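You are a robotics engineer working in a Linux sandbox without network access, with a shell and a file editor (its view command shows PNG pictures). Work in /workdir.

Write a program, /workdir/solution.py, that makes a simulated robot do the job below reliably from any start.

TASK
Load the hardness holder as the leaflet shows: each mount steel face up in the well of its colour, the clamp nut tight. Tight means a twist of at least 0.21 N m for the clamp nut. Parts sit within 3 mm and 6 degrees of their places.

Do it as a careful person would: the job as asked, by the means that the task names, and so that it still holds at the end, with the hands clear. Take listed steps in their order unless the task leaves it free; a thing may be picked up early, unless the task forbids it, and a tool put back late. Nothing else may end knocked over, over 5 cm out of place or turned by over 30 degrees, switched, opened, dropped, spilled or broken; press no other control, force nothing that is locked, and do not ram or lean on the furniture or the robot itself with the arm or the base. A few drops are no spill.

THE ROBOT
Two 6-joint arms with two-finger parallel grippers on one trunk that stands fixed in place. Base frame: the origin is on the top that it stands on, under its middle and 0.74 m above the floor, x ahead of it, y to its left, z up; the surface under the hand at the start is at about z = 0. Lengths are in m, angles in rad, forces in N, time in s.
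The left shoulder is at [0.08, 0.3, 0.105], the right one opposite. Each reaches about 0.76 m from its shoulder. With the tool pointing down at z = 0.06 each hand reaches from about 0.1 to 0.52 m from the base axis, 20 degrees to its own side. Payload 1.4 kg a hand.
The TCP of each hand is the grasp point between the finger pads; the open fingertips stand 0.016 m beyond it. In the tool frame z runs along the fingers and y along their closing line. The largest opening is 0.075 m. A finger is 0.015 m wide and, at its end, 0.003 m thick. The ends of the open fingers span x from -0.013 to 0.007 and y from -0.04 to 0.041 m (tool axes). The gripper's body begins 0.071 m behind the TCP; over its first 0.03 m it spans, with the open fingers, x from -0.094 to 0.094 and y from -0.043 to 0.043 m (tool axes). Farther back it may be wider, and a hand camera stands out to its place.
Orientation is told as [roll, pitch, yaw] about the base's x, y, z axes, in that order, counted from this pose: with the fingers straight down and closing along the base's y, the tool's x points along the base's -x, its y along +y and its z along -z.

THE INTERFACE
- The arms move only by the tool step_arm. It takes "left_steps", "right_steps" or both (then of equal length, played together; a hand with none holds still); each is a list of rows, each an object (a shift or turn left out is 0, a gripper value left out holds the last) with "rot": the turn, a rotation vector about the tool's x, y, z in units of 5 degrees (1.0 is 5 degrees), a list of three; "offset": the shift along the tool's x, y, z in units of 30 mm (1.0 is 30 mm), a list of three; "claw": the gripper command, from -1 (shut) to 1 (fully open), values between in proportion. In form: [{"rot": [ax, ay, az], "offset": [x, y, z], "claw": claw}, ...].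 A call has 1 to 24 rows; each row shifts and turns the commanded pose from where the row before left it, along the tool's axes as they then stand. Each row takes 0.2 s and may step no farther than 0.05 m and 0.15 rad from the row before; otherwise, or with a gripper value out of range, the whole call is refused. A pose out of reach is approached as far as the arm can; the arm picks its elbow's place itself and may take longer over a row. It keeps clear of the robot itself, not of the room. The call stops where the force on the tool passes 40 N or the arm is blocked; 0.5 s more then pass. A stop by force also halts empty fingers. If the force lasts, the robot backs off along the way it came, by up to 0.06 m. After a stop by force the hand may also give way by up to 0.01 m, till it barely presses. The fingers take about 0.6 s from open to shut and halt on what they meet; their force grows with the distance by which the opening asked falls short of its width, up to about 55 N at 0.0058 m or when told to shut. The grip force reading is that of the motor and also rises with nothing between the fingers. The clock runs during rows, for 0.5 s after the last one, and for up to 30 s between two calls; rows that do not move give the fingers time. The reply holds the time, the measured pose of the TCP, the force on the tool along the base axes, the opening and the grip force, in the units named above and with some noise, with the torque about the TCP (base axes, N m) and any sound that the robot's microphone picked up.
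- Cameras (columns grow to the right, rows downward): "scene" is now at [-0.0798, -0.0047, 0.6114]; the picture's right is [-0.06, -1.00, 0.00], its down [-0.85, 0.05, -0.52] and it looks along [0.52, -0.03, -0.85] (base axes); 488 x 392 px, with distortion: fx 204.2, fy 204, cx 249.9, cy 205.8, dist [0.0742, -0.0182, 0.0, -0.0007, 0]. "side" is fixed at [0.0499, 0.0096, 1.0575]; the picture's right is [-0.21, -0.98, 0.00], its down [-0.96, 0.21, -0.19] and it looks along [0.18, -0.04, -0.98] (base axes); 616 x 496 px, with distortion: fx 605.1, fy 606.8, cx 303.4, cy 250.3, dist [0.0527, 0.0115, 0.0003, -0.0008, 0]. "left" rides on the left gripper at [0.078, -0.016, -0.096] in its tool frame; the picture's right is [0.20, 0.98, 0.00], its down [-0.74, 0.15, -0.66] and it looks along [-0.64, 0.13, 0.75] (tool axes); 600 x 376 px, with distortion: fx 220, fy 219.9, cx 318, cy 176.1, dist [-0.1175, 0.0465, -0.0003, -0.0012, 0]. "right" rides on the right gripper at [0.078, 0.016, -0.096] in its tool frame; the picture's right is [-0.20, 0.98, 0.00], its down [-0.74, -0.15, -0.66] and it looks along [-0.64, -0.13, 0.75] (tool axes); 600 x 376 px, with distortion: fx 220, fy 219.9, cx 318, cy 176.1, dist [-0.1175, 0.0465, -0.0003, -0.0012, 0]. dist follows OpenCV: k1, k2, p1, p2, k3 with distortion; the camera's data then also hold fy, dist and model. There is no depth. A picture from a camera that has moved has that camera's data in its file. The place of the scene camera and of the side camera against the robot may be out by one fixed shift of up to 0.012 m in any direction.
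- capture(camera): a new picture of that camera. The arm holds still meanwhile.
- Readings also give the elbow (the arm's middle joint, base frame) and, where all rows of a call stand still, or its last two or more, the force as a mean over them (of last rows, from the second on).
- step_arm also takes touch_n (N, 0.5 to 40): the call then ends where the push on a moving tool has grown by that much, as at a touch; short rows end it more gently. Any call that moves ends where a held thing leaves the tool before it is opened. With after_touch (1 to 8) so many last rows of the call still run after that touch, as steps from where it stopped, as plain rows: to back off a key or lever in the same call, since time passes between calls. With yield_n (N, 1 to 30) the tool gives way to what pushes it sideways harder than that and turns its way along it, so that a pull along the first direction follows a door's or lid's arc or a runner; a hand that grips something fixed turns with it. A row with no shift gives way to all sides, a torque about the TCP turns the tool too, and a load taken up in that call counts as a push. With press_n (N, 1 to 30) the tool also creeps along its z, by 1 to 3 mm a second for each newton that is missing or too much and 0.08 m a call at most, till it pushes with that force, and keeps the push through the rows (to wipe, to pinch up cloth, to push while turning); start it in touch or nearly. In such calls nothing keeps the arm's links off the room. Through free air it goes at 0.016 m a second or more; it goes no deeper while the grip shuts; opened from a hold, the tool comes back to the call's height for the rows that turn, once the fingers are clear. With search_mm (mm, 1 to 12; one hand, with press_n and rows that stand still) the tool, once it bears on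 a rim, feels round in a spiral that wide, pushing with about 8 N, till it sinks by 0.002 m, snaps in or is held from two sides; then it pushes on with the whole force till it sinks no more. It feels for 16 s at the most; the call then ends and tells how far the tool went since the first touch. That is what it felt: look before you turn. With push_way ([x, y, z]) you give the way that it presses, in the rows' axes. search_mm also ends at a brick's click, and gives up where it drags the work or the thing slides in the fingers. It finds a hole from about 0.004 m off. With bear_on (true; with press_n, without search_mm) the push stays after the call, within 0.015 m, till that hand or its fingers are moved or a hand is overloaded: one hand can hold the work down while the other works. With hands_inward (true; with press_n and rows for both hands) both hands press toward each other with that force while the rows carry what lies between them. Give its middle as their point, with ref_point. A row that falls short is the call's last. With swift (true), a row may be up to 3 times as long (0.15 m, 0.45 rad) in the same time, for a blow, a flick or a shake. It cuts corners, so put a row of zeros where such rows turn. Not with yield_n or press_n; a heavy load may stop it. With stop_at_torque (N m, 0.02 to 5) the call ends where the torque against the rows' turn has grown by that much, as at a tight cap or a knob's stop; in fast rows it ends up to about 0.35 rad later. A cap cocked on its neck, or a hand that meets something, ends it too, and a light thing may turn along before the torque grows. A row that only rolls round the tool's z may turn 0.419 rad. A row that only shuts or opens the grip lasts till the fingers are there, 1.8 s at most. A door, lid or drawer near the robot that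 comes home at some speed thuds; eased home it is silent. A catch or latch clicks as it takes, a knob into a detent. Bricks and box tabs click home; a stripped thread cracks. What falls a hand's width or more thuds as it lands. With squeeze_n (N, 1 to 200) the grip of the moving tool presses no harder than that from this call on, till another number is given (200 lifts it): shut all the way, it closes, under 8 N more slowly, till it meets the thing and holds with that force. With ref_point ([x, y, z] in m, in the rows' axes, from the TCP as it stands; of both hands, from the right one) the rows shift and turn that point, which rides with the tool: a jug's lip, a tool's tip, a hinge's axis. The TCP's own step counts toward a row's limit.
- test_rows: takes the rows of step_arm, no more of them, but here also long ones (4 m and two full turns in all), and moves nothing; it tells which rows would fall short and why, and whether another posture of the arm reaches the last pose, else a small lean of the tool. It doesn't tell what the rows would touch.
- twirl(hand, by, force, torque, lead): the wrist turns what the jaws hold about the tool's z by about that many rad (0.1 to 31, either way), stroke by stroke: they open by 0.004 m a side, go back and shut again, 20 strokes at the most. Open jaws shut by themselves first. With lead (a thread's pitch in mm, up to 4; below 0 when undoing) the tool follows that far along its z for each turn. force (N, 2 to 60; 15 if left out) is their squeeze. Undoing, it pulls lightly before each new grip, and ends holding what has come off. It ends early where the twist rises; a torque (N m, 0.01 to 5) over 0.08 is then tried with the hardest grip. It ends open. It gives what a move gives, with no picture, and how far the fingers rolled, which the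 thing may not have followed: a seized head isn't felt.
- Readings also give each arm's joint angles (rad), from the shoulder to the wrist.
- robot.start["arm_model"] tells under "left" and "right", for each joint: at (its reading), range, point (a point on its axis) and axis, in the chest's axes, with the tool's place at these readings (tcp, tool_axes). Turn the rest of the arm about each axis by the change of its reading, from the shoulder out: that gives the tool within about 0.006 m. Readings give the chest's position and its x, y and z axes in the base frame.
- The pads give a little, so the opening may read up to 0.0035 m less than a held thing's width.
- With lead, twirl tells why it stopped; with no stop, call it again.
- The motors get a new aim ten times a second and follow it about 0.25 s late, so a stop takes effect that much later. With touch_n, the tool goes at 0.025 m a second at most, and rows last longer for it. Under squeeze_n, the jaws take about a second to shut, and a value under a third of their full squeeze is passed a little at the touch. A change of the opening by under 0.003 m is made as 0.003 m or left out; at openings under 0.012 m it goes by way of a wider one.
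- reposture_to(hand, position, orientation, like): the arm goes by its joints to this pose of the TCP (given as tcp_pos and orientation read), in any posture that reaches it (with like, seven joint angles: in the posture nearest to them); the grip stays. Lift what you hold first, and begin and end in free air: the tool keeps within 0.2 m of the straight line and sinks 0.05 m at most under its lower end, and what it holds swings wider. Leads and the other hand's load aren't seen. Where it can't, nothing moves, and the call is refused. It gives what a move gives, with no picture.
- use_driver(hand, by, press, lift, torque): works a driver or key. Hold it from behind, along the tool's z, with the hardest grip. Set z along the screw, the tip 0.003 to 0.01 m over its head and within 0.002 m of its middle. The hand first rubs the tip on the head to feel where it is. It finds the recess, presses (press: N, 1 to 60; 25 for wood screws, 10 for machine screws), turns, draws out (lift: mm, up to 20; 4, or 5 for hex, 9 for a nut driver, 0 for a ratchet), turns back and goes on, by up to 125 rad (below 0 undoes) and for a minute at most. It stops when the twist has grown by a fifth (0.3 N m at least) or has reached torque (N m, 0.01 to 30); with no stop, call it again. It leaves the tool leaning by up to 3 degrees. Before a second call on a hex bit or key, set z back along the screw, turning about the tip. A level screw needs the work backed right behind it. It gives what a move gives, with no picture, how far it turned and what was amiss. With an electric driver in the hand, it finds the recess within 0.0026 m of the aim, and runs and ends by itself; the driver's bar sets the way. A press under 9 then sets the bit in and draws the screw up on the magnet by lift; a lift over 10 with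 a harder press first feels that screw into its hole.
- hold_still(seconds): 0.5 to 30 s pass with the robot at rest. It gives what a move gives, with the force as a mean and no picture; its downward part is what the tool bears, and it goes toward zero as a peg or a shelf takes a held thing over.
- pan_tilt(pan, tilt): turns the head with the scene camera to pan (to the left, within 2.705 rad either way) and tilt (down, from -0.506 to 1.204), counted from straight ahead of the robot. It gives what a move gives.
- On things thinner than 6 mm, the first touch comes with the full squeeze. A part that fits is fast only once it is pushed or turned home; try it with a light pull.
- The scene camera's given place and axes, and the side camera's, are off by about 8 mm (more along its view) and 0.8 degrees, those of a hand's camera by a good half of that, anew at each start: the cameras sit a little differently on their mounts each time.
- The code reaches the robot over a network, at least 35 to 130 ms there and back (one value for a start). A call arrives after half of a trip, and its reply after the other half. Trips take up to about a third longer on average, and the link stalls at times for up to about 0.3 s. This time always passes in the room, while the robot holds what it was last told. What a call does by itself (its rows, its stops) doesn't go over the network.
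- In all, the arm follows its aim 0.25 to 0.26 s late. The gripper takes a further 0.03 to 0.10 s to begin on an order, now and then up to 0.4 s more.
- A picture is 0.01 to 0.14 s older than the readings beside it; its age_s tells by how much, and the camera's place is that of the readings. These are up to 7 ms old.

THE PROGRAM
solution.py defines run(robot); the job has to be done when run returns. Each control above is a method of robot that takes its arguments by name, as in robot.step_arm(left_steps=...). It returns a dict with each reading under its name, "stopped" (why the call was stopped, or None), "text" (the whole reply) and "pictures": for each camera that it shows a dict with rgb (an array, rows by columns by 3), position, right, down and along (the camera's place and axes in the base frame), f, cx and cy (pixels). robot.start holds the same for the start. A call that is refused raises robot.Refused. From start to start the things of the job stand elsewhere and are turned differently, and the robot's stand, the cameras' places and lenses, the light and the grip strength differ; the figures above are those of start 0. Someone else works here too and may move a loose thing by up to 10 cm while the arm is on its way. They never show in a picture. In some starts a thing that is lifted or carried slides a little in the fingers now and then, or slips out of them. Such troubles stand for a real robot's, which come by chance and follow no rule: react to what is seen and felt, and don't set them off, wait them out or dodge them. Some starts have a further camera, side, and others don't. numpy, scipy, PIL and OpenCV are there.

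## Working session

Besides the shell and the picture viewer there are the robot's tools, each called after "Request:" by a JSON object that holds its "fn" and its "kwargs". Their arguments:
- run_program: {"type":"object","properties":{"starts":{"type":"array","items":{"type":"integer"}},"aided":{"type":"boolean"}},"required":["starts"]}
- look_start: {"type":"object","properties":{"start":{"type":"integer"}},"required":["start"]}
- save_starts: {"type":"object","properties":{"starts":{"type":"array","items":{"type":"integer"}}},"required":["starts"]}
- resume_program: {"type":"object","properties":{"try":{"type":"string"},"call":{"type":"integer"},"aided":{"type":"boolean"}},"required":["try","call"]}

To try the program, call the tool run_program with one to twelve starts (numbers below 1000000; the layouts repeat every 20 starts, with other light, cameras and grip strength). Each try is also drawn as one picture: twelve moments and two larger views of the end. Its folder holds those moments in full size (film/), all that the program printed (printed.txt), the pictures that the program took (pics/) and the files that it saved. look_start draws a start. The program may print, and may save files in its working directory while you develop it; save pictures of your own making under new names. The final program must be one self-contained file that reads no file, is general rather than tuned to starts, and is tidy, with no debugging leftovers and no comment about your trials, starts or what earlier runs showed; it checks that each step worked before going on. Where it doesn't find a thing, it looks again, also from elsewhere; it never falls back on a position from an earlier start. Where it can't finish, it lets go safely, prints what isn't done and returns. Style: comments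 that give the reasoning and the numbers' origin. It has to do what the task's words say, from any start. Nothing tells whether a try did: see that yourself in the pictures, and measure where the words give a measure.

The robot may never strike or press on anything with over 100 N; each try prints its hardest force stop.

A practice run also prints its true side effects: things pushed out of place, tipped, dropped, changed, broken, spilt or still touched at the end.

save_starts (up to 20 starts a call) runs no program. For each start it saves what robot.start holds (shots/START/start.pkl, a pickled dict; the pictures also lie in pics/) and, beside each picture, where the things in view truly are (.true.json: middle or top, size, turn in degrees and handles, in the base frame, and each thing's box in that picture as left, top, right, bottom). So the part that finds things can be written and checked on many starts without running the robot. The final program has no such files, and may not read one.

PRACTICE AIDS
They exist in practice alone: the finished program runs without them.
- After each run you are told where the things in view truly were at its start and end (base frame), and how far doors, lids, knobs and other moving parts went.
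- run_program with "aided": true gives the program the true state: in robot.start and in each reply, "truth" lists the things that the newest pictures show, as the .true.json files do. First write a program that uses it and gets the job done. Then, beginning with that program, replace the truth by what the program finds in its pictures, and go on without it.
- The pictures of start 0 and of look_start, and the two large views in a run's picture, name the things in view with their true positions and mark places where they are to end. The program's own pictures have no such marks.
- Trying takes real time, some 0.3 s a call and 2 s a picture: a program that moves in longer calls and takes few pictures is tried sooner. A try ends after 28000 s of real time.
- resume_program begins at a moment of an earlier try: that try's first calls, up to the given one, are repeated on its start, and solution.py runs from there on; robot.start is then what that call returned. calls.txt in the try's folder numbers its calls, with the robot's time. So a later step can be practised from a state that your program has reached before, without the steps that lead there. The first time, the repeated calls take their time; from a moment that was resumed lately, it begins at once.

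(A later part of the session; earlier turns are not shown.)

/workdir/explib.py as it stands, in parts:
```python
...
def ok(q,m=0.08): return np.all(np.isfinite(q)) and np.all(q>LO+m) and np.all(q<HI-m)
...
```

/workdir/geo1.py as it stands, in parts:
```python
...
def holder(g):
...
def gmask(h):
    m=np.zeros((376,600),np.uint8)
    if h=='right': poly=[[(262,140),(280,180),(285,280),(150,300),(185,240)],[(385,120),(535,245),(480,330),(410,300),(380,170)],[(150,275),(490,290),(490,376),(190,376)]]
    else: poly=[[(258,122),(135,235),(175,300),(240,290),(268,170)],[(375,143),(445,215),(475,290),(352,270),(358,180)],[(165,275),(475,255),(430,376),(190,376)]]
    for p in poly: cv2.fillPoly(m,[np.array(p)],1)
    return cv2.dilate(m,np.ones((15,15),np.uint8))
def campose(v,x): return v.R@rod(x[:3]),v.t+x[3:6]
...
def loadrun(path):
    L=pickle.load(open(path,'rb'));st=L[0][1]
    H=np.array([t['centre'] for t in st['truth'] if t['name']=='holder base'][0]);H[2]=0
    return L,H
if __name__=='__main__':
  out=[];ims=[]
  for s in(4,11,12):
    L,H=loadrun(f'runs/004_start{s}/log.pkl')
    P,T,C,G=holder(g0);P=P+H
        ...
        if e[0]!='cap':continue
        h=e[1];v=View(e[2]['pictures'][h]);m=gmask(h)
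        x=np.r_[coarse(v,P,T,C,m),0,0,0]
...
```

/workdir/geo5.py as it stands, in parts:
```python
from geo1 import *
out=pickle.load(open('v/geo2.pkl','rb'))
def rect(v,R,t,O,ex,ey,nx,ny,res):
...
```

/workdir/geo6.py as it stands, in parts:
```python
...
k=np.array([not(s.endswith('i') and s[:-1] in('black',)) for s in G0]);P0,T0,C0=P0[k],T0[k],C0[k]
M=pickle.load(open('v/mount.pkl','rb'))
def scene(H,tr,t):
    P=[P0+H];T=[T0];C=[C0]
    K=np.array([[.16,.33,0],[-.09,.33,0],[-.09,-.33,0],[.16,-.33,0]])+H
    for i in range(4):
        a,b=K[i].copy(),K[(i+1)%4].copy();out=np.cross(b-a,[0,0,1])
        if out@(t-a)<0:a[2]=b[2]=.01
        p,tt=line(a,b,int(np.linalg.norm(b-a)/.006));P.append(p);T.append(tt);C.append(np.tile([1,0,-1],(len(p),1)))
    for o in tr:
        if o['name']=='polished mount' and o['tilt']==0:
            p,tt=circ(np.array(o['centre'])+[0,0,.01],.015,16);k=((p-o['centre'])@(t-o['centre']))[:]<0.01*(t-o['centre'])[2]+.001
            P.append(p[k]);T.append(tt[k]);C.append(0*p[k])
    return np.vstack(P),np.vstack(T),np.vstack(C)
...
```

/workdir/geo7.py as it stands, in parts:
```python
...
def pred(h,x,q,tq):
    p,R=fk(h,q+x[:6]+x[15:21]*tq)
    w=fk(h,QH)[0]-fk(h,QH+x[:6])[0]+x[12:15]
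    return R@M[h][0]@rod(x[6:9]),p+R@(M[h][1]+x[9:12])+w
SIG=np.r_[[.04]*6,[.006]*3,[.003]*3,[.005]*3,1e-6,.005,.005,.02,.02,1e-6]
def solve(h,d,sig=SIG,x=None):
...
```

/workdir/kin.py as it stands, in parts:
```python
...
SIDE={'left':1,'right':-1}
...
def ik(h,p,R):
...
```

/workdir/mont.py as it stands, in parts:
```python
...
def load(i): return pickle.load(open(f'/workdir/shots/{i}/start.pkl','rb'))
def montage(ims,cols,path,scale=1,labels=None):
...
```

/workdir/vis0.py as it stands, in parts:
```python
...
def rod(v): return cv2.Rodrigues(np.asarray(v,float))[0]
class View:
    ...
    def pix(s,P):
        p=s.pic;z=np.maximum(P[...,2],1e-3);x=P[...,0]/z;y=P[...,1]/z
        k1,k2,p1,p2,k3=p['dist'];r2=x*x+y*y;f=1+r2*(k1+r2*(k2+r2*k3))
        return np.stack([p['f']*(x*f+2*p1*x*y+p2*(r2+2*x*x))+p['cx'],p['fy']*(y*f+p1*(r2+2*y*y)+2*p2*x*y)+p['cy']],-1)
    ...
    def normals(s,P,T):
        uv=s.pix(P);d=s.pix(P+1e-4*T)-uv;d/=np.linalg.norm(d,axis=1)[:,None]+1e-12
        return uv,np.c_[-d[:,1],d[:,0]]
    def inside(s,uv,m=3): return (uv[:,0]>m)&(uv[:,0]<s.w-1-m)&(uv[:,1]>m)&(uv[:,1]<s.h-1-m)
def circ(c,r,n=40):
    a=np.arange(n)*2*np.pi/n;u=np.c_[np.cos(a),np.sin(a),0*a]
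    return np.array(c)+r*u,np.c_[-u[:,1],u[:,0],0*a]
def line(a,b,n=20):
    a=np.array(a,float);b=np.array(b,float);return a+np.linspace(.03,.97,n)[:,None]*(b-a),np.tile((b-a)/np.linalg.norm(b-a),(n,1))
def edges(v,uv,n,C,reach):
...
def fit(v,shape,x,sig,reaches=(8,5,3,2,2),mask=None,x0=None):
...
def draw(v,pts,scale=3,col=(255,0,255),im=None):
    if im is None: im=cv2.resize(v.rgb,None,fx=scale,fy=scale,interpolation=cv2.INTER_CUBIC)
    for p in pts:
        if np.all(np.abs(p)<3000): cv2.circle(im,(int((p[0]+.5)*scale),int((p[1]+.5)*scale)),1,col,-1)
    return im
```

```bash
cd /workdir; cat > geo8.py <<'E'
from geo7 import *
D=pickle.load(open('v/geo7.pkl','rb'));np.set_printoptions(precision=2)
# board geometry check: common edge offsets
HH=np.zeros((6,6));bb=np.zeros(6)
def scene2(H,t,g):
    P=[P0+H+[0,0,g[5]]];T=[T0];C=[C0]
    K=np.array([[.16+g[0],.33+g[1],0],[-.09+g[2],.33+g[1],0],[-.09+g[2],-.33+g[3],0],[.16+g[0],-.33+g[3],0]])+H
    for i in range(4):
        a,b=K[i].copy(),K[(i+1)%4].copy();out=np.cross(b-a,[0,0,1])
        if out@(t-a)<0:a[2]=b[2]=.01+g[4]
        p,tt=line(a,b,100 if i%2 else 40);P.append(p);T.append(tt);C.append(np.tile([1,0,-1],(len(p),1)))
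    return np.vstack(P),np.vstack(T),np.vstack(C)
g=np.zeros(6)
for it in range(3):
  HH=np.zeros((6,6));bb=np.zeros(6);rr=[]
  for (s,h),d in D.items():
    for e in d:
        v=e['v'];v.R,v.t=e['Rc'],e['tc'];m=gmask(h);m[130:,250:400]=1
        P,T,C=scene2(e['H'],v.t,g);dP=[scene2(e['H'],v.t,g+1e-5*k)[0]-P for k in np.eye(6)]
        def shape(x,d=0):
            R,t=campose(v,x);return (P+d-t)@R,T@R,C
        x,f=fit(v,shape,np.zeros(6),[.05]*3+[.02]*3,(4,3,2),m)
        e['Rc'],e['tc']=campose(v,x);e['info']=f['H']/np.outer(*[[.05]*3+[.02]*3]*2)
        F=lambda x,d=0:(v.pix(shape(x,d)[0])*f['n']).sum(1)
        f0=F(x);Jx=np.stack([(F(x+1e-5*k)-f0)*1e5 for k in np.eye(6)],1);Jg=np.stack([(F(x,d)-f0)*1e5 for d in dP],1)
        w=f['w'][:,None];Jg=Jg-Jx@np.linalg.solve(Jx.T@(w*Jx)+np.eye(6)*100,Jx.T@(w*Jg))
        HH+=Jg.T@(w*Jg);bb+=Jg.T@(f['w']*f['r']);rr.append(f['good'].sum()/max(1,f['ok'].sum()))
  g+=np.linalg.solve(HH+np.eye(6)*1e6,bb);print(g*1e3,np.mean(rr))
for (s,h),d in D.items():
    y,r,so=solve(h,d,SIG,d[0]['x']);md=np.median(np.abs(r),0)*1.48
    print(s,h[0],'cost %.0f'%so.cost,np.degrees(md[:3]),md[3:]*1e3,'|',np.round(y*1e3).astype(int).tolist())
    for e,rr in zip(d,r):e['x']=y;e['res']=rr
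pickle.dump(D,open('v/geo8.pkl','wb'))
E
python3 geo8.py
```

```text
[-0.28 -0.06 -0.06  0.01 -1.37 -1.  ] 0.8646946794403823
[-0.32 -0.02 -0.1  -0.07 -2.35 -1.74] 0.8688177202299273
[-0.27  0.09 -0.13 -0.2  -3.04 -2.25] 0.8706294421993005
start16 r cost 170 [0.28 0.21 0.25] [0.85 0.84 1.03] | [-3, -3, -26, -60, -4, 15, -1, 3, 1, -4, 1, 5, 5, -3, 2, 0, 0, 7, 20, 1, 0]
start16 l cost 140 [0.25 0.37 0.24] [0.95 0.94 1.31] | [5, -11, 1, 11, -11, 42, 2, 3, 0, -8, 2, 0, 0, -3, -1, 0, 1, 3, 13, 20, 0]
start2 r cost 144 [0.34 0.41 0.23] [0.84 1.01 1.09] | [9, -21, 5, 29, -48, -74, 0, 4, 6, -5, -1, 5, 0, 0, 1, 0, 1, 3, 16, -6, 0]
start2 l cost 133 [0.34 0.28 0.22] [0.8  0.7  0.96] | [9, -9, -26, -72, -20, -10, -1, 1, -1, -10, 4, 3, -3, 0, -1, 0, 2, 1, 3, 29, 0]
start4 r cost 111 [0.22 0.24 0.22] [1.   1.27 0.69] | [6, -8, 4, -20, -14, -5, 0, -6, -5, -2, 0, 1, 0, 2, -2, 0, 1, 1, 3, 29, 0]
start4 l cost 139 [0.41 0.35 0.31] [1.52 0.79 0.85] | [-15, -4, 8, 62, 46, -42, -15, 4, 6, -1, -2, 2, 2, 2, 0, 0, 1, 3, 19, 10, 0]
```

```bash
cd /workdir; cat > geo9.py <<'E'
from geo1 import *
out=pickle.load(open('v/geo2.pkl','rb'))
g=np.array([.054,.0216,.0162,.0303,.03,.066,.0065]);P0,T0,C0,G=holder(g)
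VS=[]
for o in out:
    v=View(o[3][2]['pictures'][o[1]]);P=P0+o[2]
    def shape(x):
        R,t=campose(v,x);return (P-t)@R,T0@R,C0
    x,f=fit(v,shape,o[4],[.2]*3+[.05]*3,(3,2,2),gmask(o[1]))
    v.R,v.t=campose(v,x);v.t=v.t-o[2];v.m=gmask(o[1]);v.s=o[0];v.H=o[2];v.hand=o[1];VS.append(v)
def multi(VS,shape,x,sig,reaches=(5,4,3,2,2,2)):
    x=np.array(x,float);x0=x.copy();sig=np.array(sig,float)
    for reach in reaches:
        Js=[];rs=[];ws=[]
        for v in VS:
            S=shape(x,v)
            if S is None: continue
            P,T,C=S;P=(P-v.t)@v.R;uv,n=v.normals(P,T@v.R);ok=v.inside(uv)&(P[:,2]>.02)&(P[:,2]<.35)
            ok&=v.m[np.clip(uv[:,1],0,v.h-1).astype(int),np.clip(uv[:,0],0,v.w-1).astype(int)]==0
            if not ok.any():continue
            d,g=edges(v,uv,n,C,reach);f=lambda x:(v.pix((shape(x,v)[0]-v.t)@v.R)*n).sum(1)
            f0=f(x);Js.append(np.stack([(f(x+1e-3*e)-f0)*1e3 for e in np.diag(sig)],1)[ok]);rs.append(d[ok]);ws.append((g*g/(g*g+100)*(g>3))[ok])
        J=np.vstack(Js);r0=np.concatenate(rs);w0=np.concatenate(ws);z=np.zeros(len(x))
        for sc in(.6,.4,.25,.25,.25):
            r=r0-J@z;w=w0/(1+(r/sc/reach)**2)**2;z+=np.linalg.solve(J.T@(J*w[:,None])+np.eye(len(x)),J.T@(w*r)-z-(x-x0)/sig)
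        x=x+z*sig
    return x,np.mean(np.abs(r)<.7),len(r)
def wc(pt,c): return pt[0],pt[1],np.tile(np.array(c,float),(len(pt[0]),1))
def arc(c,r,v,far,n=14,w=1.35):
    a=np.arctan2(*(np.array(c)-v.t)[1::-1])+(0 if far else np.pi)+np.linspace(-w,w,n);u=np.c_[np.cos(a),np.sin(a),0*a]
    return np.array(c)+r*u,np.c_[-u[:,1],u[:,0],0*a]
def sides(c,r,z0,z1,v,n=8):
    d=(v.t-[*c,0])[:2];a=np.arctan2(d[1],d[0]);b=np.arccos(min(.99,r/np.linalg.norm(d)));o=[]
    for s in(1,-1):
        p=np.array(c)+r*np.array([np.cos(a+s*b),np.sin(a+s*b)]);o.append(line([*p,z0],[*p,z1],n) if s>0 else line([*p,z1],[*p,z0],n))
    return np.vstack([o[0][0],o[1][0]]),np.vstack([o[0][1],o[1][1]])
def cat(*a): return [np.vstack(k) for k in zip(*a)]
if __name__=='__main__':
  np.set_printoptions(precision=2);pr=lambda n,r:print(n,r[0]*1e3,'%.2f'%r[1],r[2])
  pr('far edge',multi(VS,lambda x,v:wc(line([x[0],-.3,x[1]],[x[0],.3,x[1]],60),[1,0,-1]),[.16,.012],[.005,.005]))
  pr('near edge top',multi(VS,lambda x,v:wc(line([x[0],.3,x[1]],[x[0],-.3,x[1]],60),[1,0,-1]) if v.t[0]>-.085 else None,[-.09,.012],[.005,.005]))
  pr('stud top',multi(VS,lambda x,v:wc(arc([0,0,x[0]],x[1],v,1),[0,0,0]),[.081,.0045],[.005,.002]))
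  pr('stud thread',multi(VS,lambda x,v:wc(sides([0,0],x[0],.066,.078,v),[0,0,0]),[.005],[.002]))
  pr('stud shank',multi(VS,lambda x,v:wc(sides([0,0],x[0],.035,.055,v),[0,0,0]),[.005],[.002]))
  for s in(4,11,12):
    V=[v for v in VS if v.s==s];L,H=loadrun(f'runs/004_start{s}/log.pkl')
    for t in L[0][1]['truth']:
        c=np.array(t['centre'])-H
        if t['name']=='polished mount' and np.hypot(*c[:2])<.21 and t['tilt']==0:
            r=multi(V,lambda x,v:cat(wc(arc(x[:3],x[3],v,1),[0,0,0]),wc(sides(x[:2],x[3],x[2]-.018,x[2]-.002,v,4),[0,0,0]),wc(arc([x[0],x[1],x[2]-x[4]],x[3],v,0),[0,0,0])),[*c[:2],c[2]+.013,.015,.02],[.005]*5);print(c*1e3,end=' ');pr('mount',r)
        if t['name']=='window cover':
            pr('cover rim',multi(V,lambda x,v:wc(arc(x[:3],x[3],v,1,30),[-1,-1,-1]),[*c[:2],.018,.078],[.005]*4));print(c*1e3)
  for y in(.14,.20):
    pr('bush',multi(VS,lambda x,v:wc(arc(x[:3],x[3],v,1),[-1,-1,-1]),[.085,y,.024,.011],[.005]*4,(8,6,5,4,3,2,2)))
E
python3 geo9.py
```

```text
far edge [159.19   9.66] 0.87 4642
near edge top [-90.09   9.98] 0.78 2268
stud top [79.16  4.05] 0.96 2426
stud thread [4.98] 0.76 2812
stud shank [4.89] 0.71 2845
[114. 125.  20.] mount [114.14 125.16  29.49  14.73  18.57] 0.86 1088
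[ 19. 121.  20.] mount [ 19.07 120.99  29.83  14.85  18.67] 0.96 1221
cover rim [  75.02 -206.56   15.42   78.27] 0.85 474
[  75. -205.   20.]
[127. 100.  20.] mount [127.42 100.09  29.52  14.79  18.76] 0.95 1222
[142.  42.  20.] mount [142.49  41.92  29.79  14.82  19.17] 0.95 1649
cover rim [  75.65 -250.96   14.59   78.36] 0.95 283
[  75. -249.   20.]
[130.  83.  20.] mount [130.11  83.14  29.47  14.63  18.69] 0.97 962
[ -70. -180.   20.] mount [ -70.05 -179.72   30.03   14.72   18.6 ] 0.90 625
[ 21. 201.  20.] mount [ 21.04 201.34  29.4   14.72  18.93] 0.92 771
cover rim [  76.12 -206.99   14.3    78.3 ] 0.95 464
[  75. -205.   20.]
bush [ 85.55 140.16  19.57  10.82] 0.99 1055
bush [ 85.14 199.96  20.19  10.58] 0.96 850
```

```bash
cd /workdir; cat > geo10.py <<'E'
from geo7 import *
D=pickle.load(open('v/geo7.pkl','rb'));np.set_printoptions(precision=2)
def scene2(H,t):
    P=[P0+H];T=[T0];C=[C0]
    K=np.array([[.1595,.3297,.01],[-.0898,.3297,.01],[-.0898,-.3297,.01],[.1595,-.3297,.01]])+H
    for i in range(4):
        a,b=K[i].copy(),K[(i+1)%4].copy();out=np.cross(b-a,[0,0,1])
        if out@(t-a)>0:continue
        p,tt=line(a,b,100 if i%2 else 40);P.append(p);T.append(tt);C.append(np.tile([1,0,-1],(len(p),1)))
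    for y in(.14,.2):
        p,tt=circ(H+[.085,y,.0205],.0108,16);k=(p-H-[.085,y,0])[:,:2]@(t-H-[.085,y,0])[:2]<0;P.append(p[k]);T.append(tt[k]);C.append(-np.ones((k.sum(),3)))
    return np.vstack(P),np.vstack(T),np.vstack(C)
RR=[]
for (s,h),d in D.items():
  L,H=loadrun(f'runs/005_{s}/log.pkl');cm=[]
  for e in L:
    if e[0]=='go' and e[1]==h:c=ik(h,e[2],e[3])
    if e[0]=='cap' and e[1]==h:cm.append(c)
  for it in range(2):
    for e,c in zip(d,cm):
        v=e['v'];v.R,v.t=pred(h,e['x'],e['q'],e['tq']);m=gmask(h);m[130:,250:400]=1;e['lag']=c-e['q']
        P,T,C=scene2(e['H'],v.t)
        def shape(x,d=0):
            R,t=campose(v,x);return (P+d-t)@R,T@R,C
        x,f=fit(v,shape,np.zeros(6),[.05]*3+[.02]*3,(4,3,2,2),m)
        e['Rc'],e['tc']=campose(v,x);e['info']=f['H']/np.outer(*[[.05]*3+[.02]*3]*2);e['ql']=f['good'].sum()/max(1,f['ok'].sum())
    y,r,so=solve(h,d,SIG,d[0]['x']);md=np.median(np.abs(r),0)*1.48
    for e,rr in zip(d,r):e['x']=y;e['res']=rr
  print(s,h[0],'cost %.0f'%so.cost,np.degrees(md[:3]),md[3:]*1e3,'|',np.round(y*1e3).astype(int).tolist())
pickle.dump(D,open('v/geo8.pkl','wb'))
# extended models
def solve2(h,d,feat,sg):
    Ls=[np.linalg.cholesky(np.linalg.inv(np.linalg.inv(e['info'])*.3+np.diag([.001]*3+[.0002]*3)**2)).T for e in d]
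    sig=np.r_[SIG,sg]
    def res(z):
        x=z*sig;r=[]
        for e,L in zip(d,Ls):
            Rc,tc=pred(h,x,e['q']+(x[21:].reshape(-1,6)*feat(e)).sum(0),e['tq']);r.append(L@np.r_[Rot.from_matrix(e['Rc'].T@Rc).as_rotvec(),tc-e['tc']])
        r=np.array(r);n=np.sum(r*r,1)[:,None];return np.r_[(r/(1+n/30)**.35).ravel(),z]
    s=least_squares(res,np.r_[d[0]['x']/SIG,0*sg]);return s.cost,(s.x*sig)[21:]*1e3
np.set_printoptions(precision=1)
for (s,h),d in D.items():
    print(s,h[0],'base %.0f'%solve2(h,d,lambda e:np.zeros((1,6)),np.ones(6)*.01)[0],*['%s %.0f %s'%(n,*solve2(h,d,f,np.ones(k)*.01)) for n,f,k in(('lag',lambda e:np.sign(e['lag'])[None],6),('gain',lambda e:e['q'][None],6),('tq',lambda e:np.tanh(e['tq']/.1)[None],6))])
E
python3 geo10.py
```

```text
start16 r cost 153 [0.31 0.14 0.21] [0.97 0.96 1.27] | [-3, 0, -30, -58, -6, 14, -1, 4, 2, -4, 1, 5, 5, -3, 2, 0, -1, 8, 19, 0, 0]
start16 l cost 162 [0.26 0.4  0.28] [1.09 1.32 1.66] | [4, -14, 16, 1, -9, 42, 2, 3, 0, -8, 2, 0, -1, -3, 1, 0, 1, 2, 11, 18, 0]
start2 r cost 145 [0.35 0.36 0.22] [0.95 0.71 1.18] | [7, -22, 5, 30, -50, -72, -1, 5, 7, -5, -1, 4, -1, 0, 2, 0, 1, 3, 15, -10, 0]
start2 l cost 134 [0.35 0.26 0.15] [0.78 0.75 1.11] | [11, -13, -26, -70, -19, -12, -1, 2, 0, -11, 4, 3, -4, 0, 1, 0, 2, 1, 2, 25, 0]
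start4 r cost 111 [0.28 0.25 0.22] [0.82 0.96 0.96] | [7, -6, 9, -26, -16, -6, 0, -5, -5, -2, 0, 2, 0, 1, -1, 0, 1, 1, 6, 20, 0]
start4 l cost 156 [0.46 0.33 0.24] [1.17 0.8  1.09] | [-15, -7, 4, 71, 47, -42, -16, 4, 6, -1, -2, 3, 1, 1, 2, 0, 1, 2, 19, 14, 0]
start16 r base 303 lag 279 [-1.8 -0.6 -1.4  0.2 -0.7  0.2] gain 300 [  0.8 -15.   -2.   -7.1   0.6  -0.4] tq 301 [ -0.   -4.6 -12.3  -2.3   1.1   1.1]
start16 l base 312 lag 256 [-2.3 -2.6  0.1 -2.8 -3.4 -1.9] gain 294 [ -4.2   6.4  -0.7 -28.9  -6.9  -4. ] tq 310 [ 0.  -3.8  0.2  2.3  3.8  4.9]
start2 r base 266 lag 209 [-2.1 -0.1  0.2 -2.6 -2.8 -2.4] gain 256 [ -2.4  -4.7 -10.8  -0.9  -1.9  -0.7] tq 265 [ 0.  -5.5 -2.6  0.9  2.6  1.9]
start2 l base 281 lag 210 [-2.  -0.2  0.9 -0.5 -3.4 -2.2] gain 262 [ -6.8   2.4   1.8   8.9 -11.   -4.4] tq 272 [-0.  -2.9  1.7  5.3  6.2 11.2]
start4 r base 225 lag 169 [-2.5 -2.6 -1.1 -1.1 -0.6 -1.6] gain 204 [-2.2  1.8  2.7 -6.2 -6.4 -3.5] tq 223 [-0.   0.7  3.7  0.8  3.7 10.2]
start4 l base 304 lag 219 [-2.8 -3.1 -0.3 -0.6 -3.2 -1.8] gain 284 [ -9.    0.6  -2.7 -12.6  -3.2  -3.3] tq 304 [-0.  -2.3  0.   0.6  1.7  6.5]
```

```bash
cd /workdir; python3 - <<'E'
from geo1 import *
L,H=loadrun('runs/005_start4/log.pkl')
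ims=[]
for h,gap in(('right',.075),('left',.075),('right',.03),('left',.03)):
    E=[e for e in L if e[0]=='cap' and e[1]==h and abs(e[3][h+'_finger_gap']-gap)<.004]
    print([e[3][h+'_finger_gap'] for e in E])
    A=np.mean([e[2]['pictures'][h]['rgb'].astype(float) for e in E],0)
    A=255*(A/255)**.7
    A=cv2.resize(A.astype(np.uint8)[110:350,120:540],None,fx=2.3,fy=2.3,interpolation=cv2.INTER_CUBIC)
    ims.append(A)
montage(ims,2,'v/a.png')
print(sorted(set((e[3][e[1]+'_finger_gap']) for e in L if e[0]=='cap')))
from mont import load
a=load(4)['pictures']['side']['rgb'];b=cv2.imread('runs/005_start4/film/05_'+[f for f in __import__('os').listdir('runs/005_start4/film') if f.startswith('05_')][0][3:]);print(b.shape)
E
```

```text
[0.075, 0.075, 0.075, 0.0748, 0.0748, 0.075, 0.075, 0.075, 0.075]
[0.075, 0.075, 0.075, 0.075, 0.075, 0.075, 0.075, 0.0748, 0.0748]
[0.0299, 0.0299, 0.0299, 0.0299]
[0.0299, 0.0299, 0.0299, 0.0299]
[0.0, 0.0119, 0.0121, 0.0299, 0.0449, 0.0451, 0.0748, 0.075]
(400, 640, 3)
```

View /workdir/v/a.png

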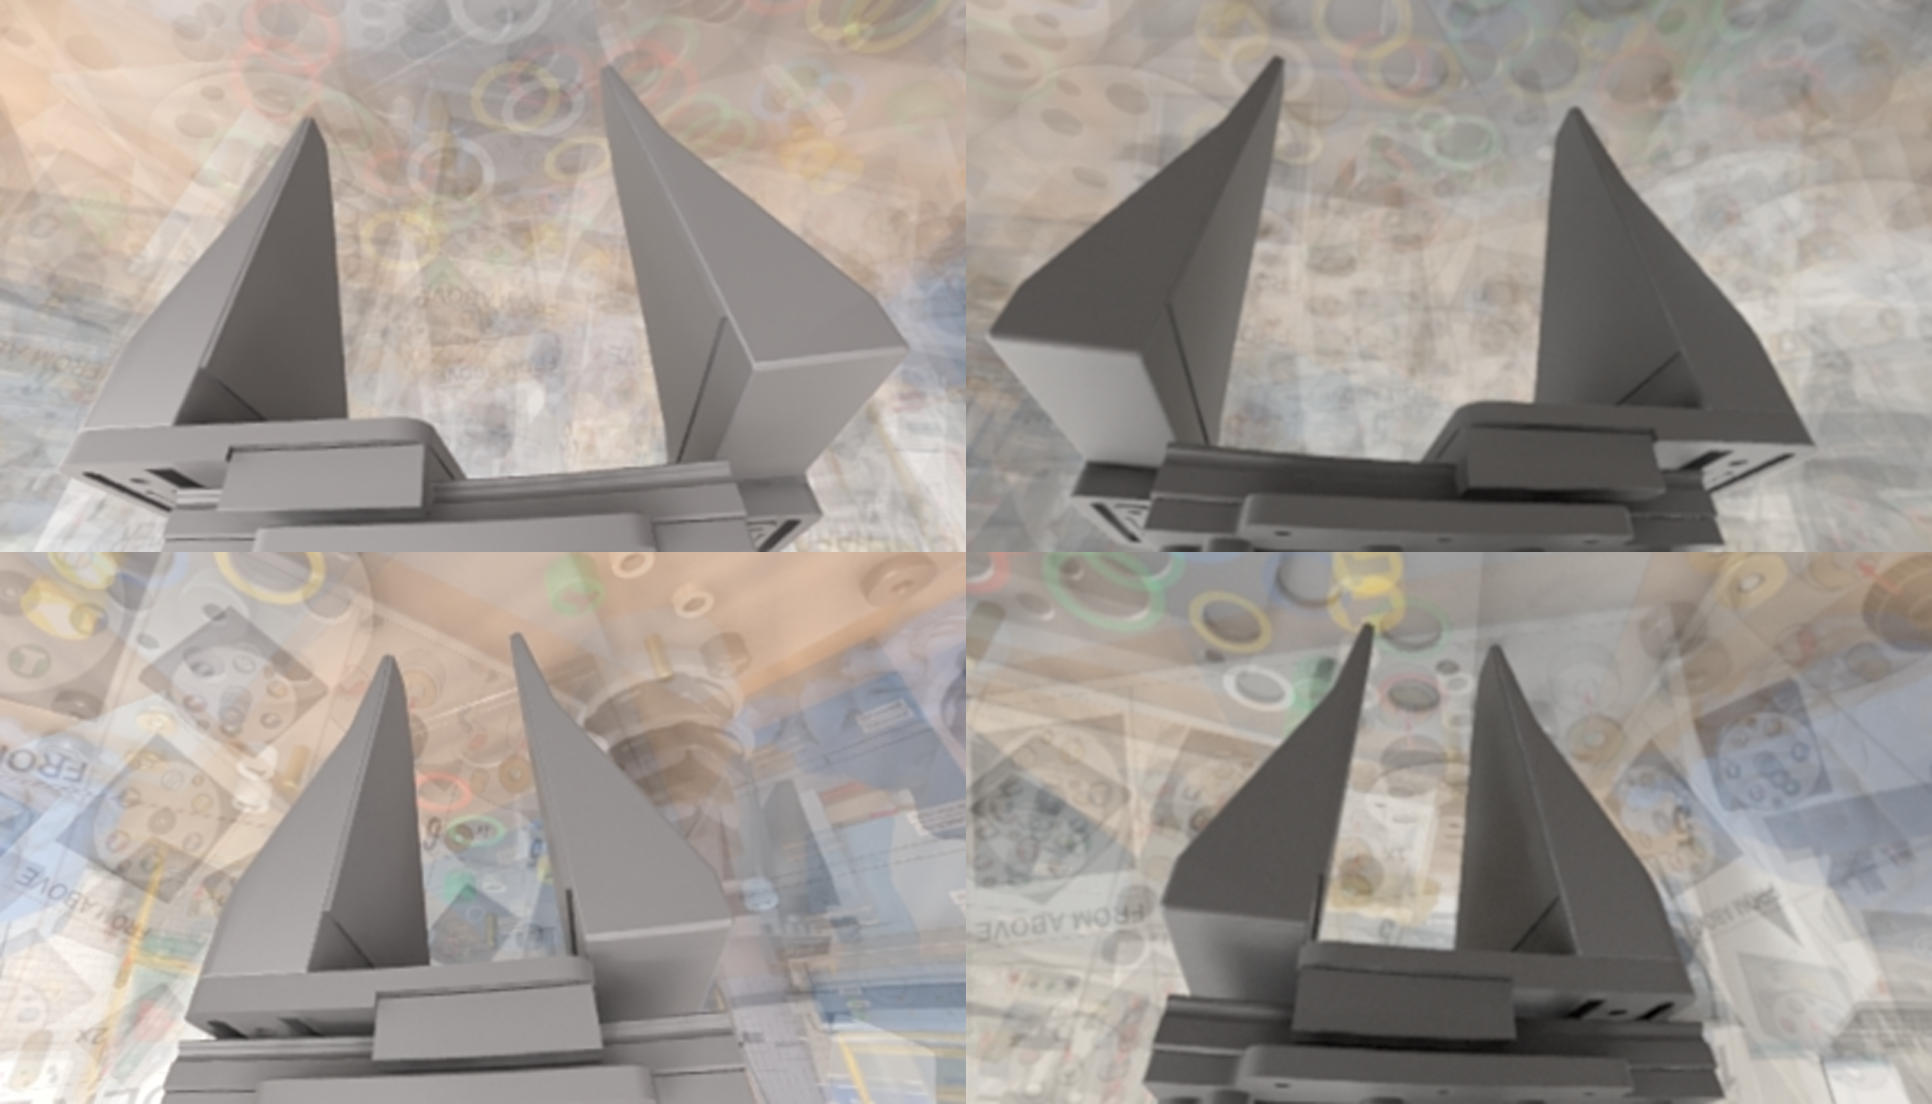

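```bash
cd /workdir; cat > fing0.py <<'E'
from geo7 import *
np.set_printoptions(precision=1)
D=pickle.load(open('v/geo8.pkl','rb'))
def cam(h):
    x=D[('start4',h)][0]['x'];v=D[('start4',h)][0]['v']
    return v,M[h][0]@rod(x[6:9]),np.array([.078,-.016*SIDE[h],-.096])+x[9:12]
def ray(h,p):
    v,R,t=cam(h);d=R@v.ray([[(p[0]+.5)/2.3-.5+120,(p[1]+.5)/2.3-.5+110]])[0];m=np.array([1,-SIDE[h],1]);return t*m,d*m/np.linalg.norm(d)
views=[('right',.075),('right',.03),('left',.075),('left',.03)]
pts={'Btip':[(609,66),(517,82),(311,58),(402,73)],'Bk1':[(665,135),(555,148),(262,118),(370,138)],'Bk2':[(875,297),(712,316),(60,283),(212,306)],'Bco':[(907,348),(731,368),(23,335),(196,350)],'Bci':[(755,367),(588,383),(174,353),(347,368)],
'Atip':[(311,120),(388,105),(609,108),(530,94)],'Ak1':[(268,195),(355,178),(656,180),(564,170)],'Ak2':[(130,340),(235,326),(789,330),(682,318)],'Abo':[(80,430),(200,428),(830,415),(714,413)],'Abi':[(175,422),(308,418),(737,408),(612,403)]}
for k,ps in pts.items():
    s=1 if k[0]=='B' else -1;A=0;b=0;o=[]
    for (h,g),p in zip(views,ps):
        t,d=ray(h,p);t=t-[0,s*g/2,0];Q=np.eye(3)-np.outer(d,d);A=A+Q;b=b+Q@t;o.append((Q,t))
    X=np.linalg.solve(A,b);print(k,X*1e3,[round(np.linalg.norm(Q@(X-t))*1e3,1) for Q,t in o])
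for k,h,g,p in(('A','right',.075,(326,150)),('A','right',.075,(347,415)),('A','right',.03,(405,138)),('A','right',.03,(428,410)),('A','left',.075,(591,143)),('A','left',.075,(570,400)),('B','right',.075,(603,100)),('B','right',.075,(668,462)),('A','right',.075,(203,368)),('A','right',.075,(262,418))):
    s=1 if k[0]=='B' else -1;t,d=ray(h,p);print(k,(t+d*(s*g/2-t[1])/d[1])*1e3)
E
python3 fing0.py; python3 - <<'E'
from mont import *
ims=[]
for i,box in((11,(0,0,0,0)),):pass
d=load(10)['pictures']['scene']['rgb'];e=load(2)['pictures']['scene']['rgb'];f=load(5)['pictures']['side']['rgb'];g=load(11)['pictures']['side']['rgb']
montage([d[40:190,100:250],d[20:170,330:480],load(1)['pictures']['scene']['rgb'][50:200,0:150]],3,'v/a.png',4)
E
```

```text
Btip [ 6.8  1.3 11.5] [np.float64(0.7), np.float64(0.9), np.float64(0.9), np.float64(0.7)]
Bk1 [  7.2   6.3 -15.1] [np.float64(1.8), np.float64(1.3), np.float64(2.0), np.float64(1.0)]
Bk2 [  6.8  24.1 -56. ] [np.float64(1.4), np.float64(0.9), np.float64(1.5), np.float64(0.8)]
Bco [  7.1  23.9 -63.7] [np.float64(1.2), np.float64(1.2), np.float64(0.9), np.float64(1.5)]
Bci [  8.1   4.2 -64.2] [np.float64(1.3), np.float64(1.3), np.float64(1.0), np.float64(1.5)]
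Atip [ 4.  -2.8 15.2] [np.float64(1.4), np.float64(0.9), np.float64(1.1), np.float64(1.1)]
Ak1 [  4.5  -7.1 -12.7] [np.float64(1.7), np.float64(0.6), np.float64(1.6), np.float64(0.7)]
Ak2 [  6.7 -22.6 -49.9] [np.float64(1.2), np.float64(0.2), np.float64(0.4), np.float64(1.0)]
Abo [  5.8 -23.5 -65.8] [np.float64(0.7), np.float64(1.2), np.float64(1.1), np.float64(0.8)]
Abi [  5.6  -5.9 -65. ] [np.float64(0.9), np.float64(1.0), np.float64(1.0), np.float64(1.0)]
A [ -4.6 -37.5   9.9]
A [-46.8 -37.5 -44.9]
A [ -4.8 -15.    9.8]
A [-41.6 -15.  -47. ]
A [ -4.  -37.5  10.6]
A [-45.2 -37.5 -42.8]
B [-3.5 37.5 11.1]
B [-51.   37.5 -59.5]
A [ 11.  -37.5 -59.9]
A [ -9.  -37.5 -59.9]
```

View /workdir/v/a.png

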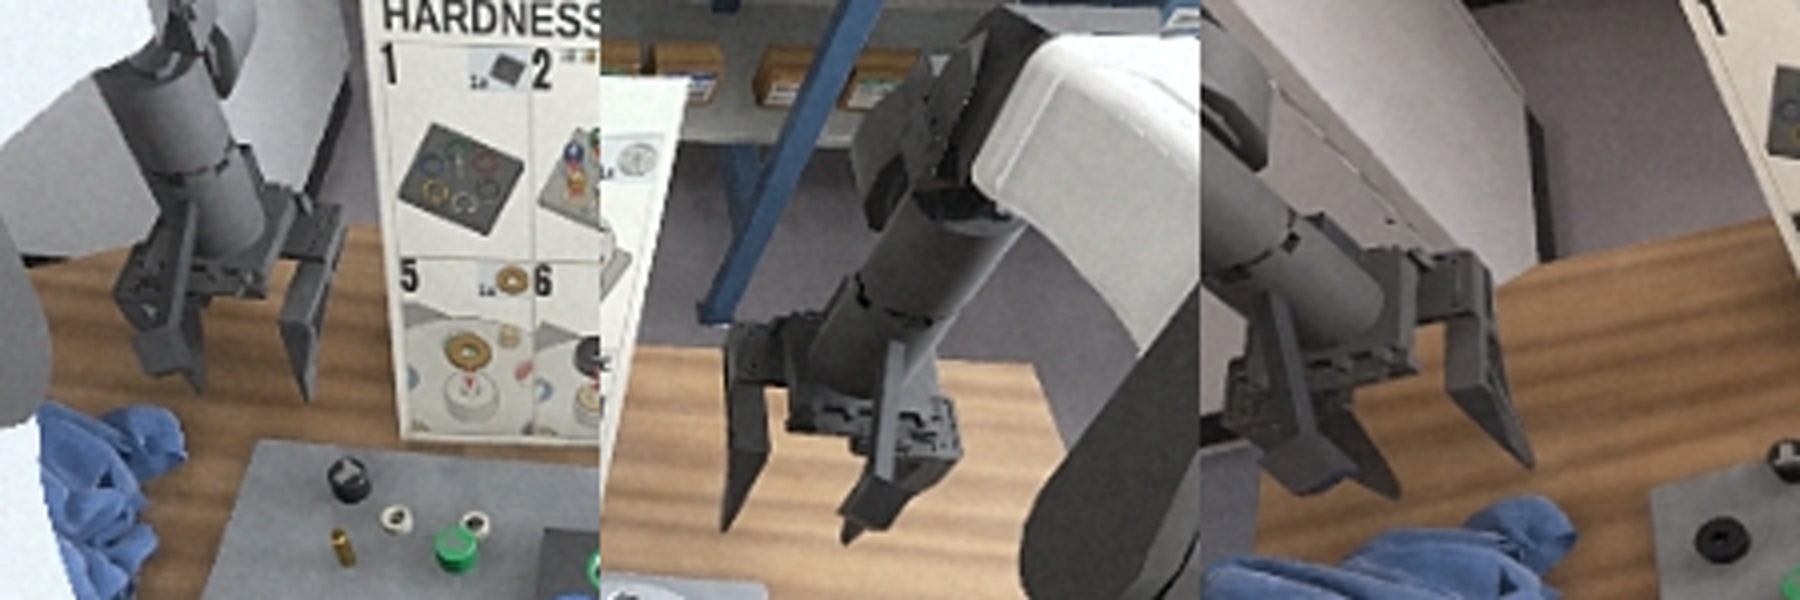

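```bash
cd /workdir; cat > fing1.py <<'E'
from geo1 import *
from mont import load
import glob
np.set_printoptions(precision=1)
M=pickle.load(open('v/mount.pkl','rb'))
# per finger: tip outer, kink1, kink2, base outer, far tip corner, far low, near tip inner, near inner low   (y outward from pad plane)
V0=np.array([[[6,2,14.5],[6,6.5,-14],[6.5,23.5,-54],[6.5,24,-63],[-3,0.3,11],[-42,3,-45],[6,0,15],[7,4.5,-62]]]*2)*1e-3
SEG=[(1,0,8,.05,.9),(2,1,10,.1,.9),(3,2,3,.2,.8),(4,5,14,.05,.9),(6,4,3,.15,.85)]
def model(V,h,gap):
    P=[];T=[]
    for f,s in enumerate((1,-1)):
        W=(V[f]+[0,gap/2,0])*[1,-s*SIDE[h],1]
        for a,b,n,u0,u1 in SEG:
            if f==0 and a in(4,6) and gap<.06: continue
            if f==1 and gap<.02 and a in (4,6): continue
            P.append(W[a]+np.linspace(u0,u1,n)[:,None]*(W[b]-W[a]));T.append(np.tile(W[b]-W[a],(n,1)))
        if f==0 and .01<gap<.031:
            P.append(W[6]+np.linspace(.03,.9,14)[:,None]*(W[7]-W[6]));T.append(np.tile(W[7]-W[6],(14,1)))
    return np.vstack(P),np.vstack(T)
def tocam(h,x,P,T):
    R=M[h][0]@rod(x[:3]);return (P-np.array([.078,-.016*SIDE[h],-.096])-x[3:])@R,T@R
def search(h,pics,V):
    g=np.arange(-.014,.0141,.002);X=np.stack(np.meshgrid(g,g,g),-1).reshape(-1,3);S=0
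    for v,gap in pics[:6]:
        im=cv2.GaussianBlur(v.img,(0,0),1.2);gx=cv2.Sobel(im,-1,1,0)/8;gy=cv2.Sobel(im,-1,0,1)/8
        P,T=tocam(h,np.zeros(6),*model(V,h,gap));n=v.normals(P,T)[1]
        uv=v.pix(P[None]-(X@M[h][0])[:,None]).astype(np.float32)
        e=np.linalg.norm(cv2.remap(gx,uv[...,0],uv[...,1],1)*n[:,:1]+cv2.remap(gy,uv[...,0],uv[...,1],1)*n[:,1:],axis=2)
        S=S+(e/(e+6)).mean(1)
    return np.r_[0,0,0,X[S.argmax()]]
if __name__=='__main__':
  G=[]
  for i in range(20):
    for h in('left','right'):G.append([h,[(View(load(i)['pictures'][h]),.075)],f's{i}'])
  for fn in sorted(glob.glob('runs/00[45]*/log.pkl')):
    L=pickle.load(open(fn,'rb'))
    for h in('left','right'):G.append([h,[(View(e[2]['pictures'][h]),e[3][h+'_finger_gap']) for e in L if e[0]=='cap' and e[1]==h][:(18 if '005' in fn else 5)],fn[5:-8]])
  V=V0.copy();X=[search(g[0],g[1],V) for g in G];sig=np.r_[[.006]*3,[.004]*3]
  for reach in(5,4,3,3,2,2,2,2):
    HH=np.eye(48)/.002**2;bb=-(V-V0).ravel()/.002**2;keep=[];ql=[]
    for (h,pics,_),x in zip(G,X):
        Jx=[];Jv=[];r=[];w=[]
        for v,gap in pics:
            P,T=tocam(h,x,*model(V,h,gap));uv,n=v.normals(P,T);d,g=edges(v,uv,n,0*P,reach)
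            F=lambda x,V:(v.pix(tocam(h,x,*model(V,h,gap))[0])*n).sum(1)
            f0=F(x,V);Jx.append(np.stack([(F(x+1e-5*k,V)-f0)*1e5 for k in np.eye(6)],1));Jv.append(np.stack([(F(x,V+1e-5*k.reshape(V.shape))-f0)*1e5 for k in np.eye(48)],1))
            r.append(d);w.append(g*g/(g*g+100)/(1+(d/(reach*.35))**2)**2*4/len(pics)**.5)
        Jx,Jv,r,w=np.vstack(Jx),np.vstack(Jv),np.concatenate(r),np.concatenate(w)[:,None]
        A=np.linalg.inv(Jx.T@(w*Jx)+np.diag(1/sig**2));B=Jx.T@(w*Jv);c=Jx.T@(w[:,0]*r)-x/sig**2
        HH+=Jv.T@(w*Jv)-B.T@A@B;bb+=Jv.T@(w[:,0]*r)-B.T@A@c;keep.append((A,B,c));ql.append(np.mean(np.abs(r)<.6))
    dv=np.linalg.solve(HH,bb);V+=dv.reshape(V.shape)
    X=[x+A@(c-B@dv) for x,(A,B,c) in zip(X,keep)];print(reach,np.mean(ql).round(2),np.min(ql).round(2))
  print(V*1e3);X=np.array(X);print(X[:40].mean(0)*1e3,X[:40].std(0)*1e3,np.abs(X[:40]).max(0)*1e3)
  for g,x,q in zip(G,X,ql):
    if g[2] in('s2','s4','s16') or '005' in g[2]:print(g[2],g[0],x*1e3,round(q,2))
  pickle.dump(V,open('v/fing.pkl','wb'))
  montage([draw(G[i][1][k][0],G[i][1][k][0].pix(tocam(G[i][0],X[i],*model(V,G[i][0],G[i][1][k][1]))[0]),3)[330:950,400:1600] for i,k in((3,0),(8,0),(-1,3),(-2,4))],2,'v/a.png',.75)
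E
time python3 fing1.py
```

```text
5 0.22 0.08
4 0.57 0.22
3 0.84 0.65
3 0.89 0.69
2 0.9 0.74
2 0.91 0.75
2 0.92 0.76
2 0.92 0.76
[[[  8.    2.4  14.6]
  [  8.2   7.3 -13.7]
  [  8.2  24.7 -55.5]
  [  9.9  23.6 -62.1]
  [ -8.8  -0.3   8.3]
  [-46.5   1.4 -41.6]
  [  7.8  -0.7  11.8]
  [  7.6   3.5 -62.1]]

 [[  8.1   2.5  14.6]
  [  8.1   7.4 -13.2]
  [  7.7  23.2 -50.2]
  [  6.2  24.8 -62.9]
  [ -5.4  -0.1  12. ]
  [-49.8   2.2 -38.1]
  [  6.    0.4  15. ]
  [  7.    4.5 -62. ]]]
[-0.2  2.1  0.   0.6 -0.4 -1.4] [4.1 2.8 4.1 4.6 2.3 4.6] [11.2  8.3  9.6 11.2  4.9 10.8]
s2 left [-1.5  1.3  0.1 -8.5  3.3  3.9] 0.89
s2 right [ 3.6  4.6  7.3 -3.2 -0.9  6.4] 0.92
s4 left [-11.2   8.3   5.5  -0.4  -2.5   1.9] 0.97
s4 right [ 3.7 -1.  -4.9 -0.  -0.   3. ] 0.91
s16 left [ 2.2  4.2  2.7 -6.   1.7  2. ] 0.92
s16 right [ 0.7  3.9  2.1 -2.2  0.8  6.7] 0.87
005_start16 left [ 3.6  3.   2.4 -6.1  2.   1.9] 0.82
005_start16 right [ 1.1  5.2  2.1 -2.2  0.7  6.5] 0.77
005_start2 left [ 0.4 -1.2  0.8 -8.7  3.7  4.1] 0.83
005_start2 right [ 3.3  3.8  7.8 -3.3 -0.8  6.5] 0.77
005_start4 left [-11.7   6.5   5.6  -0.3  -2.2   1.8] 0.8
005_start4 right [ 4.9 -4.4 -4.1 -0.4  0.5  2.8] 0.76
real	0m16.992s
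user	0m21.038s
sys	0m1.177s
```

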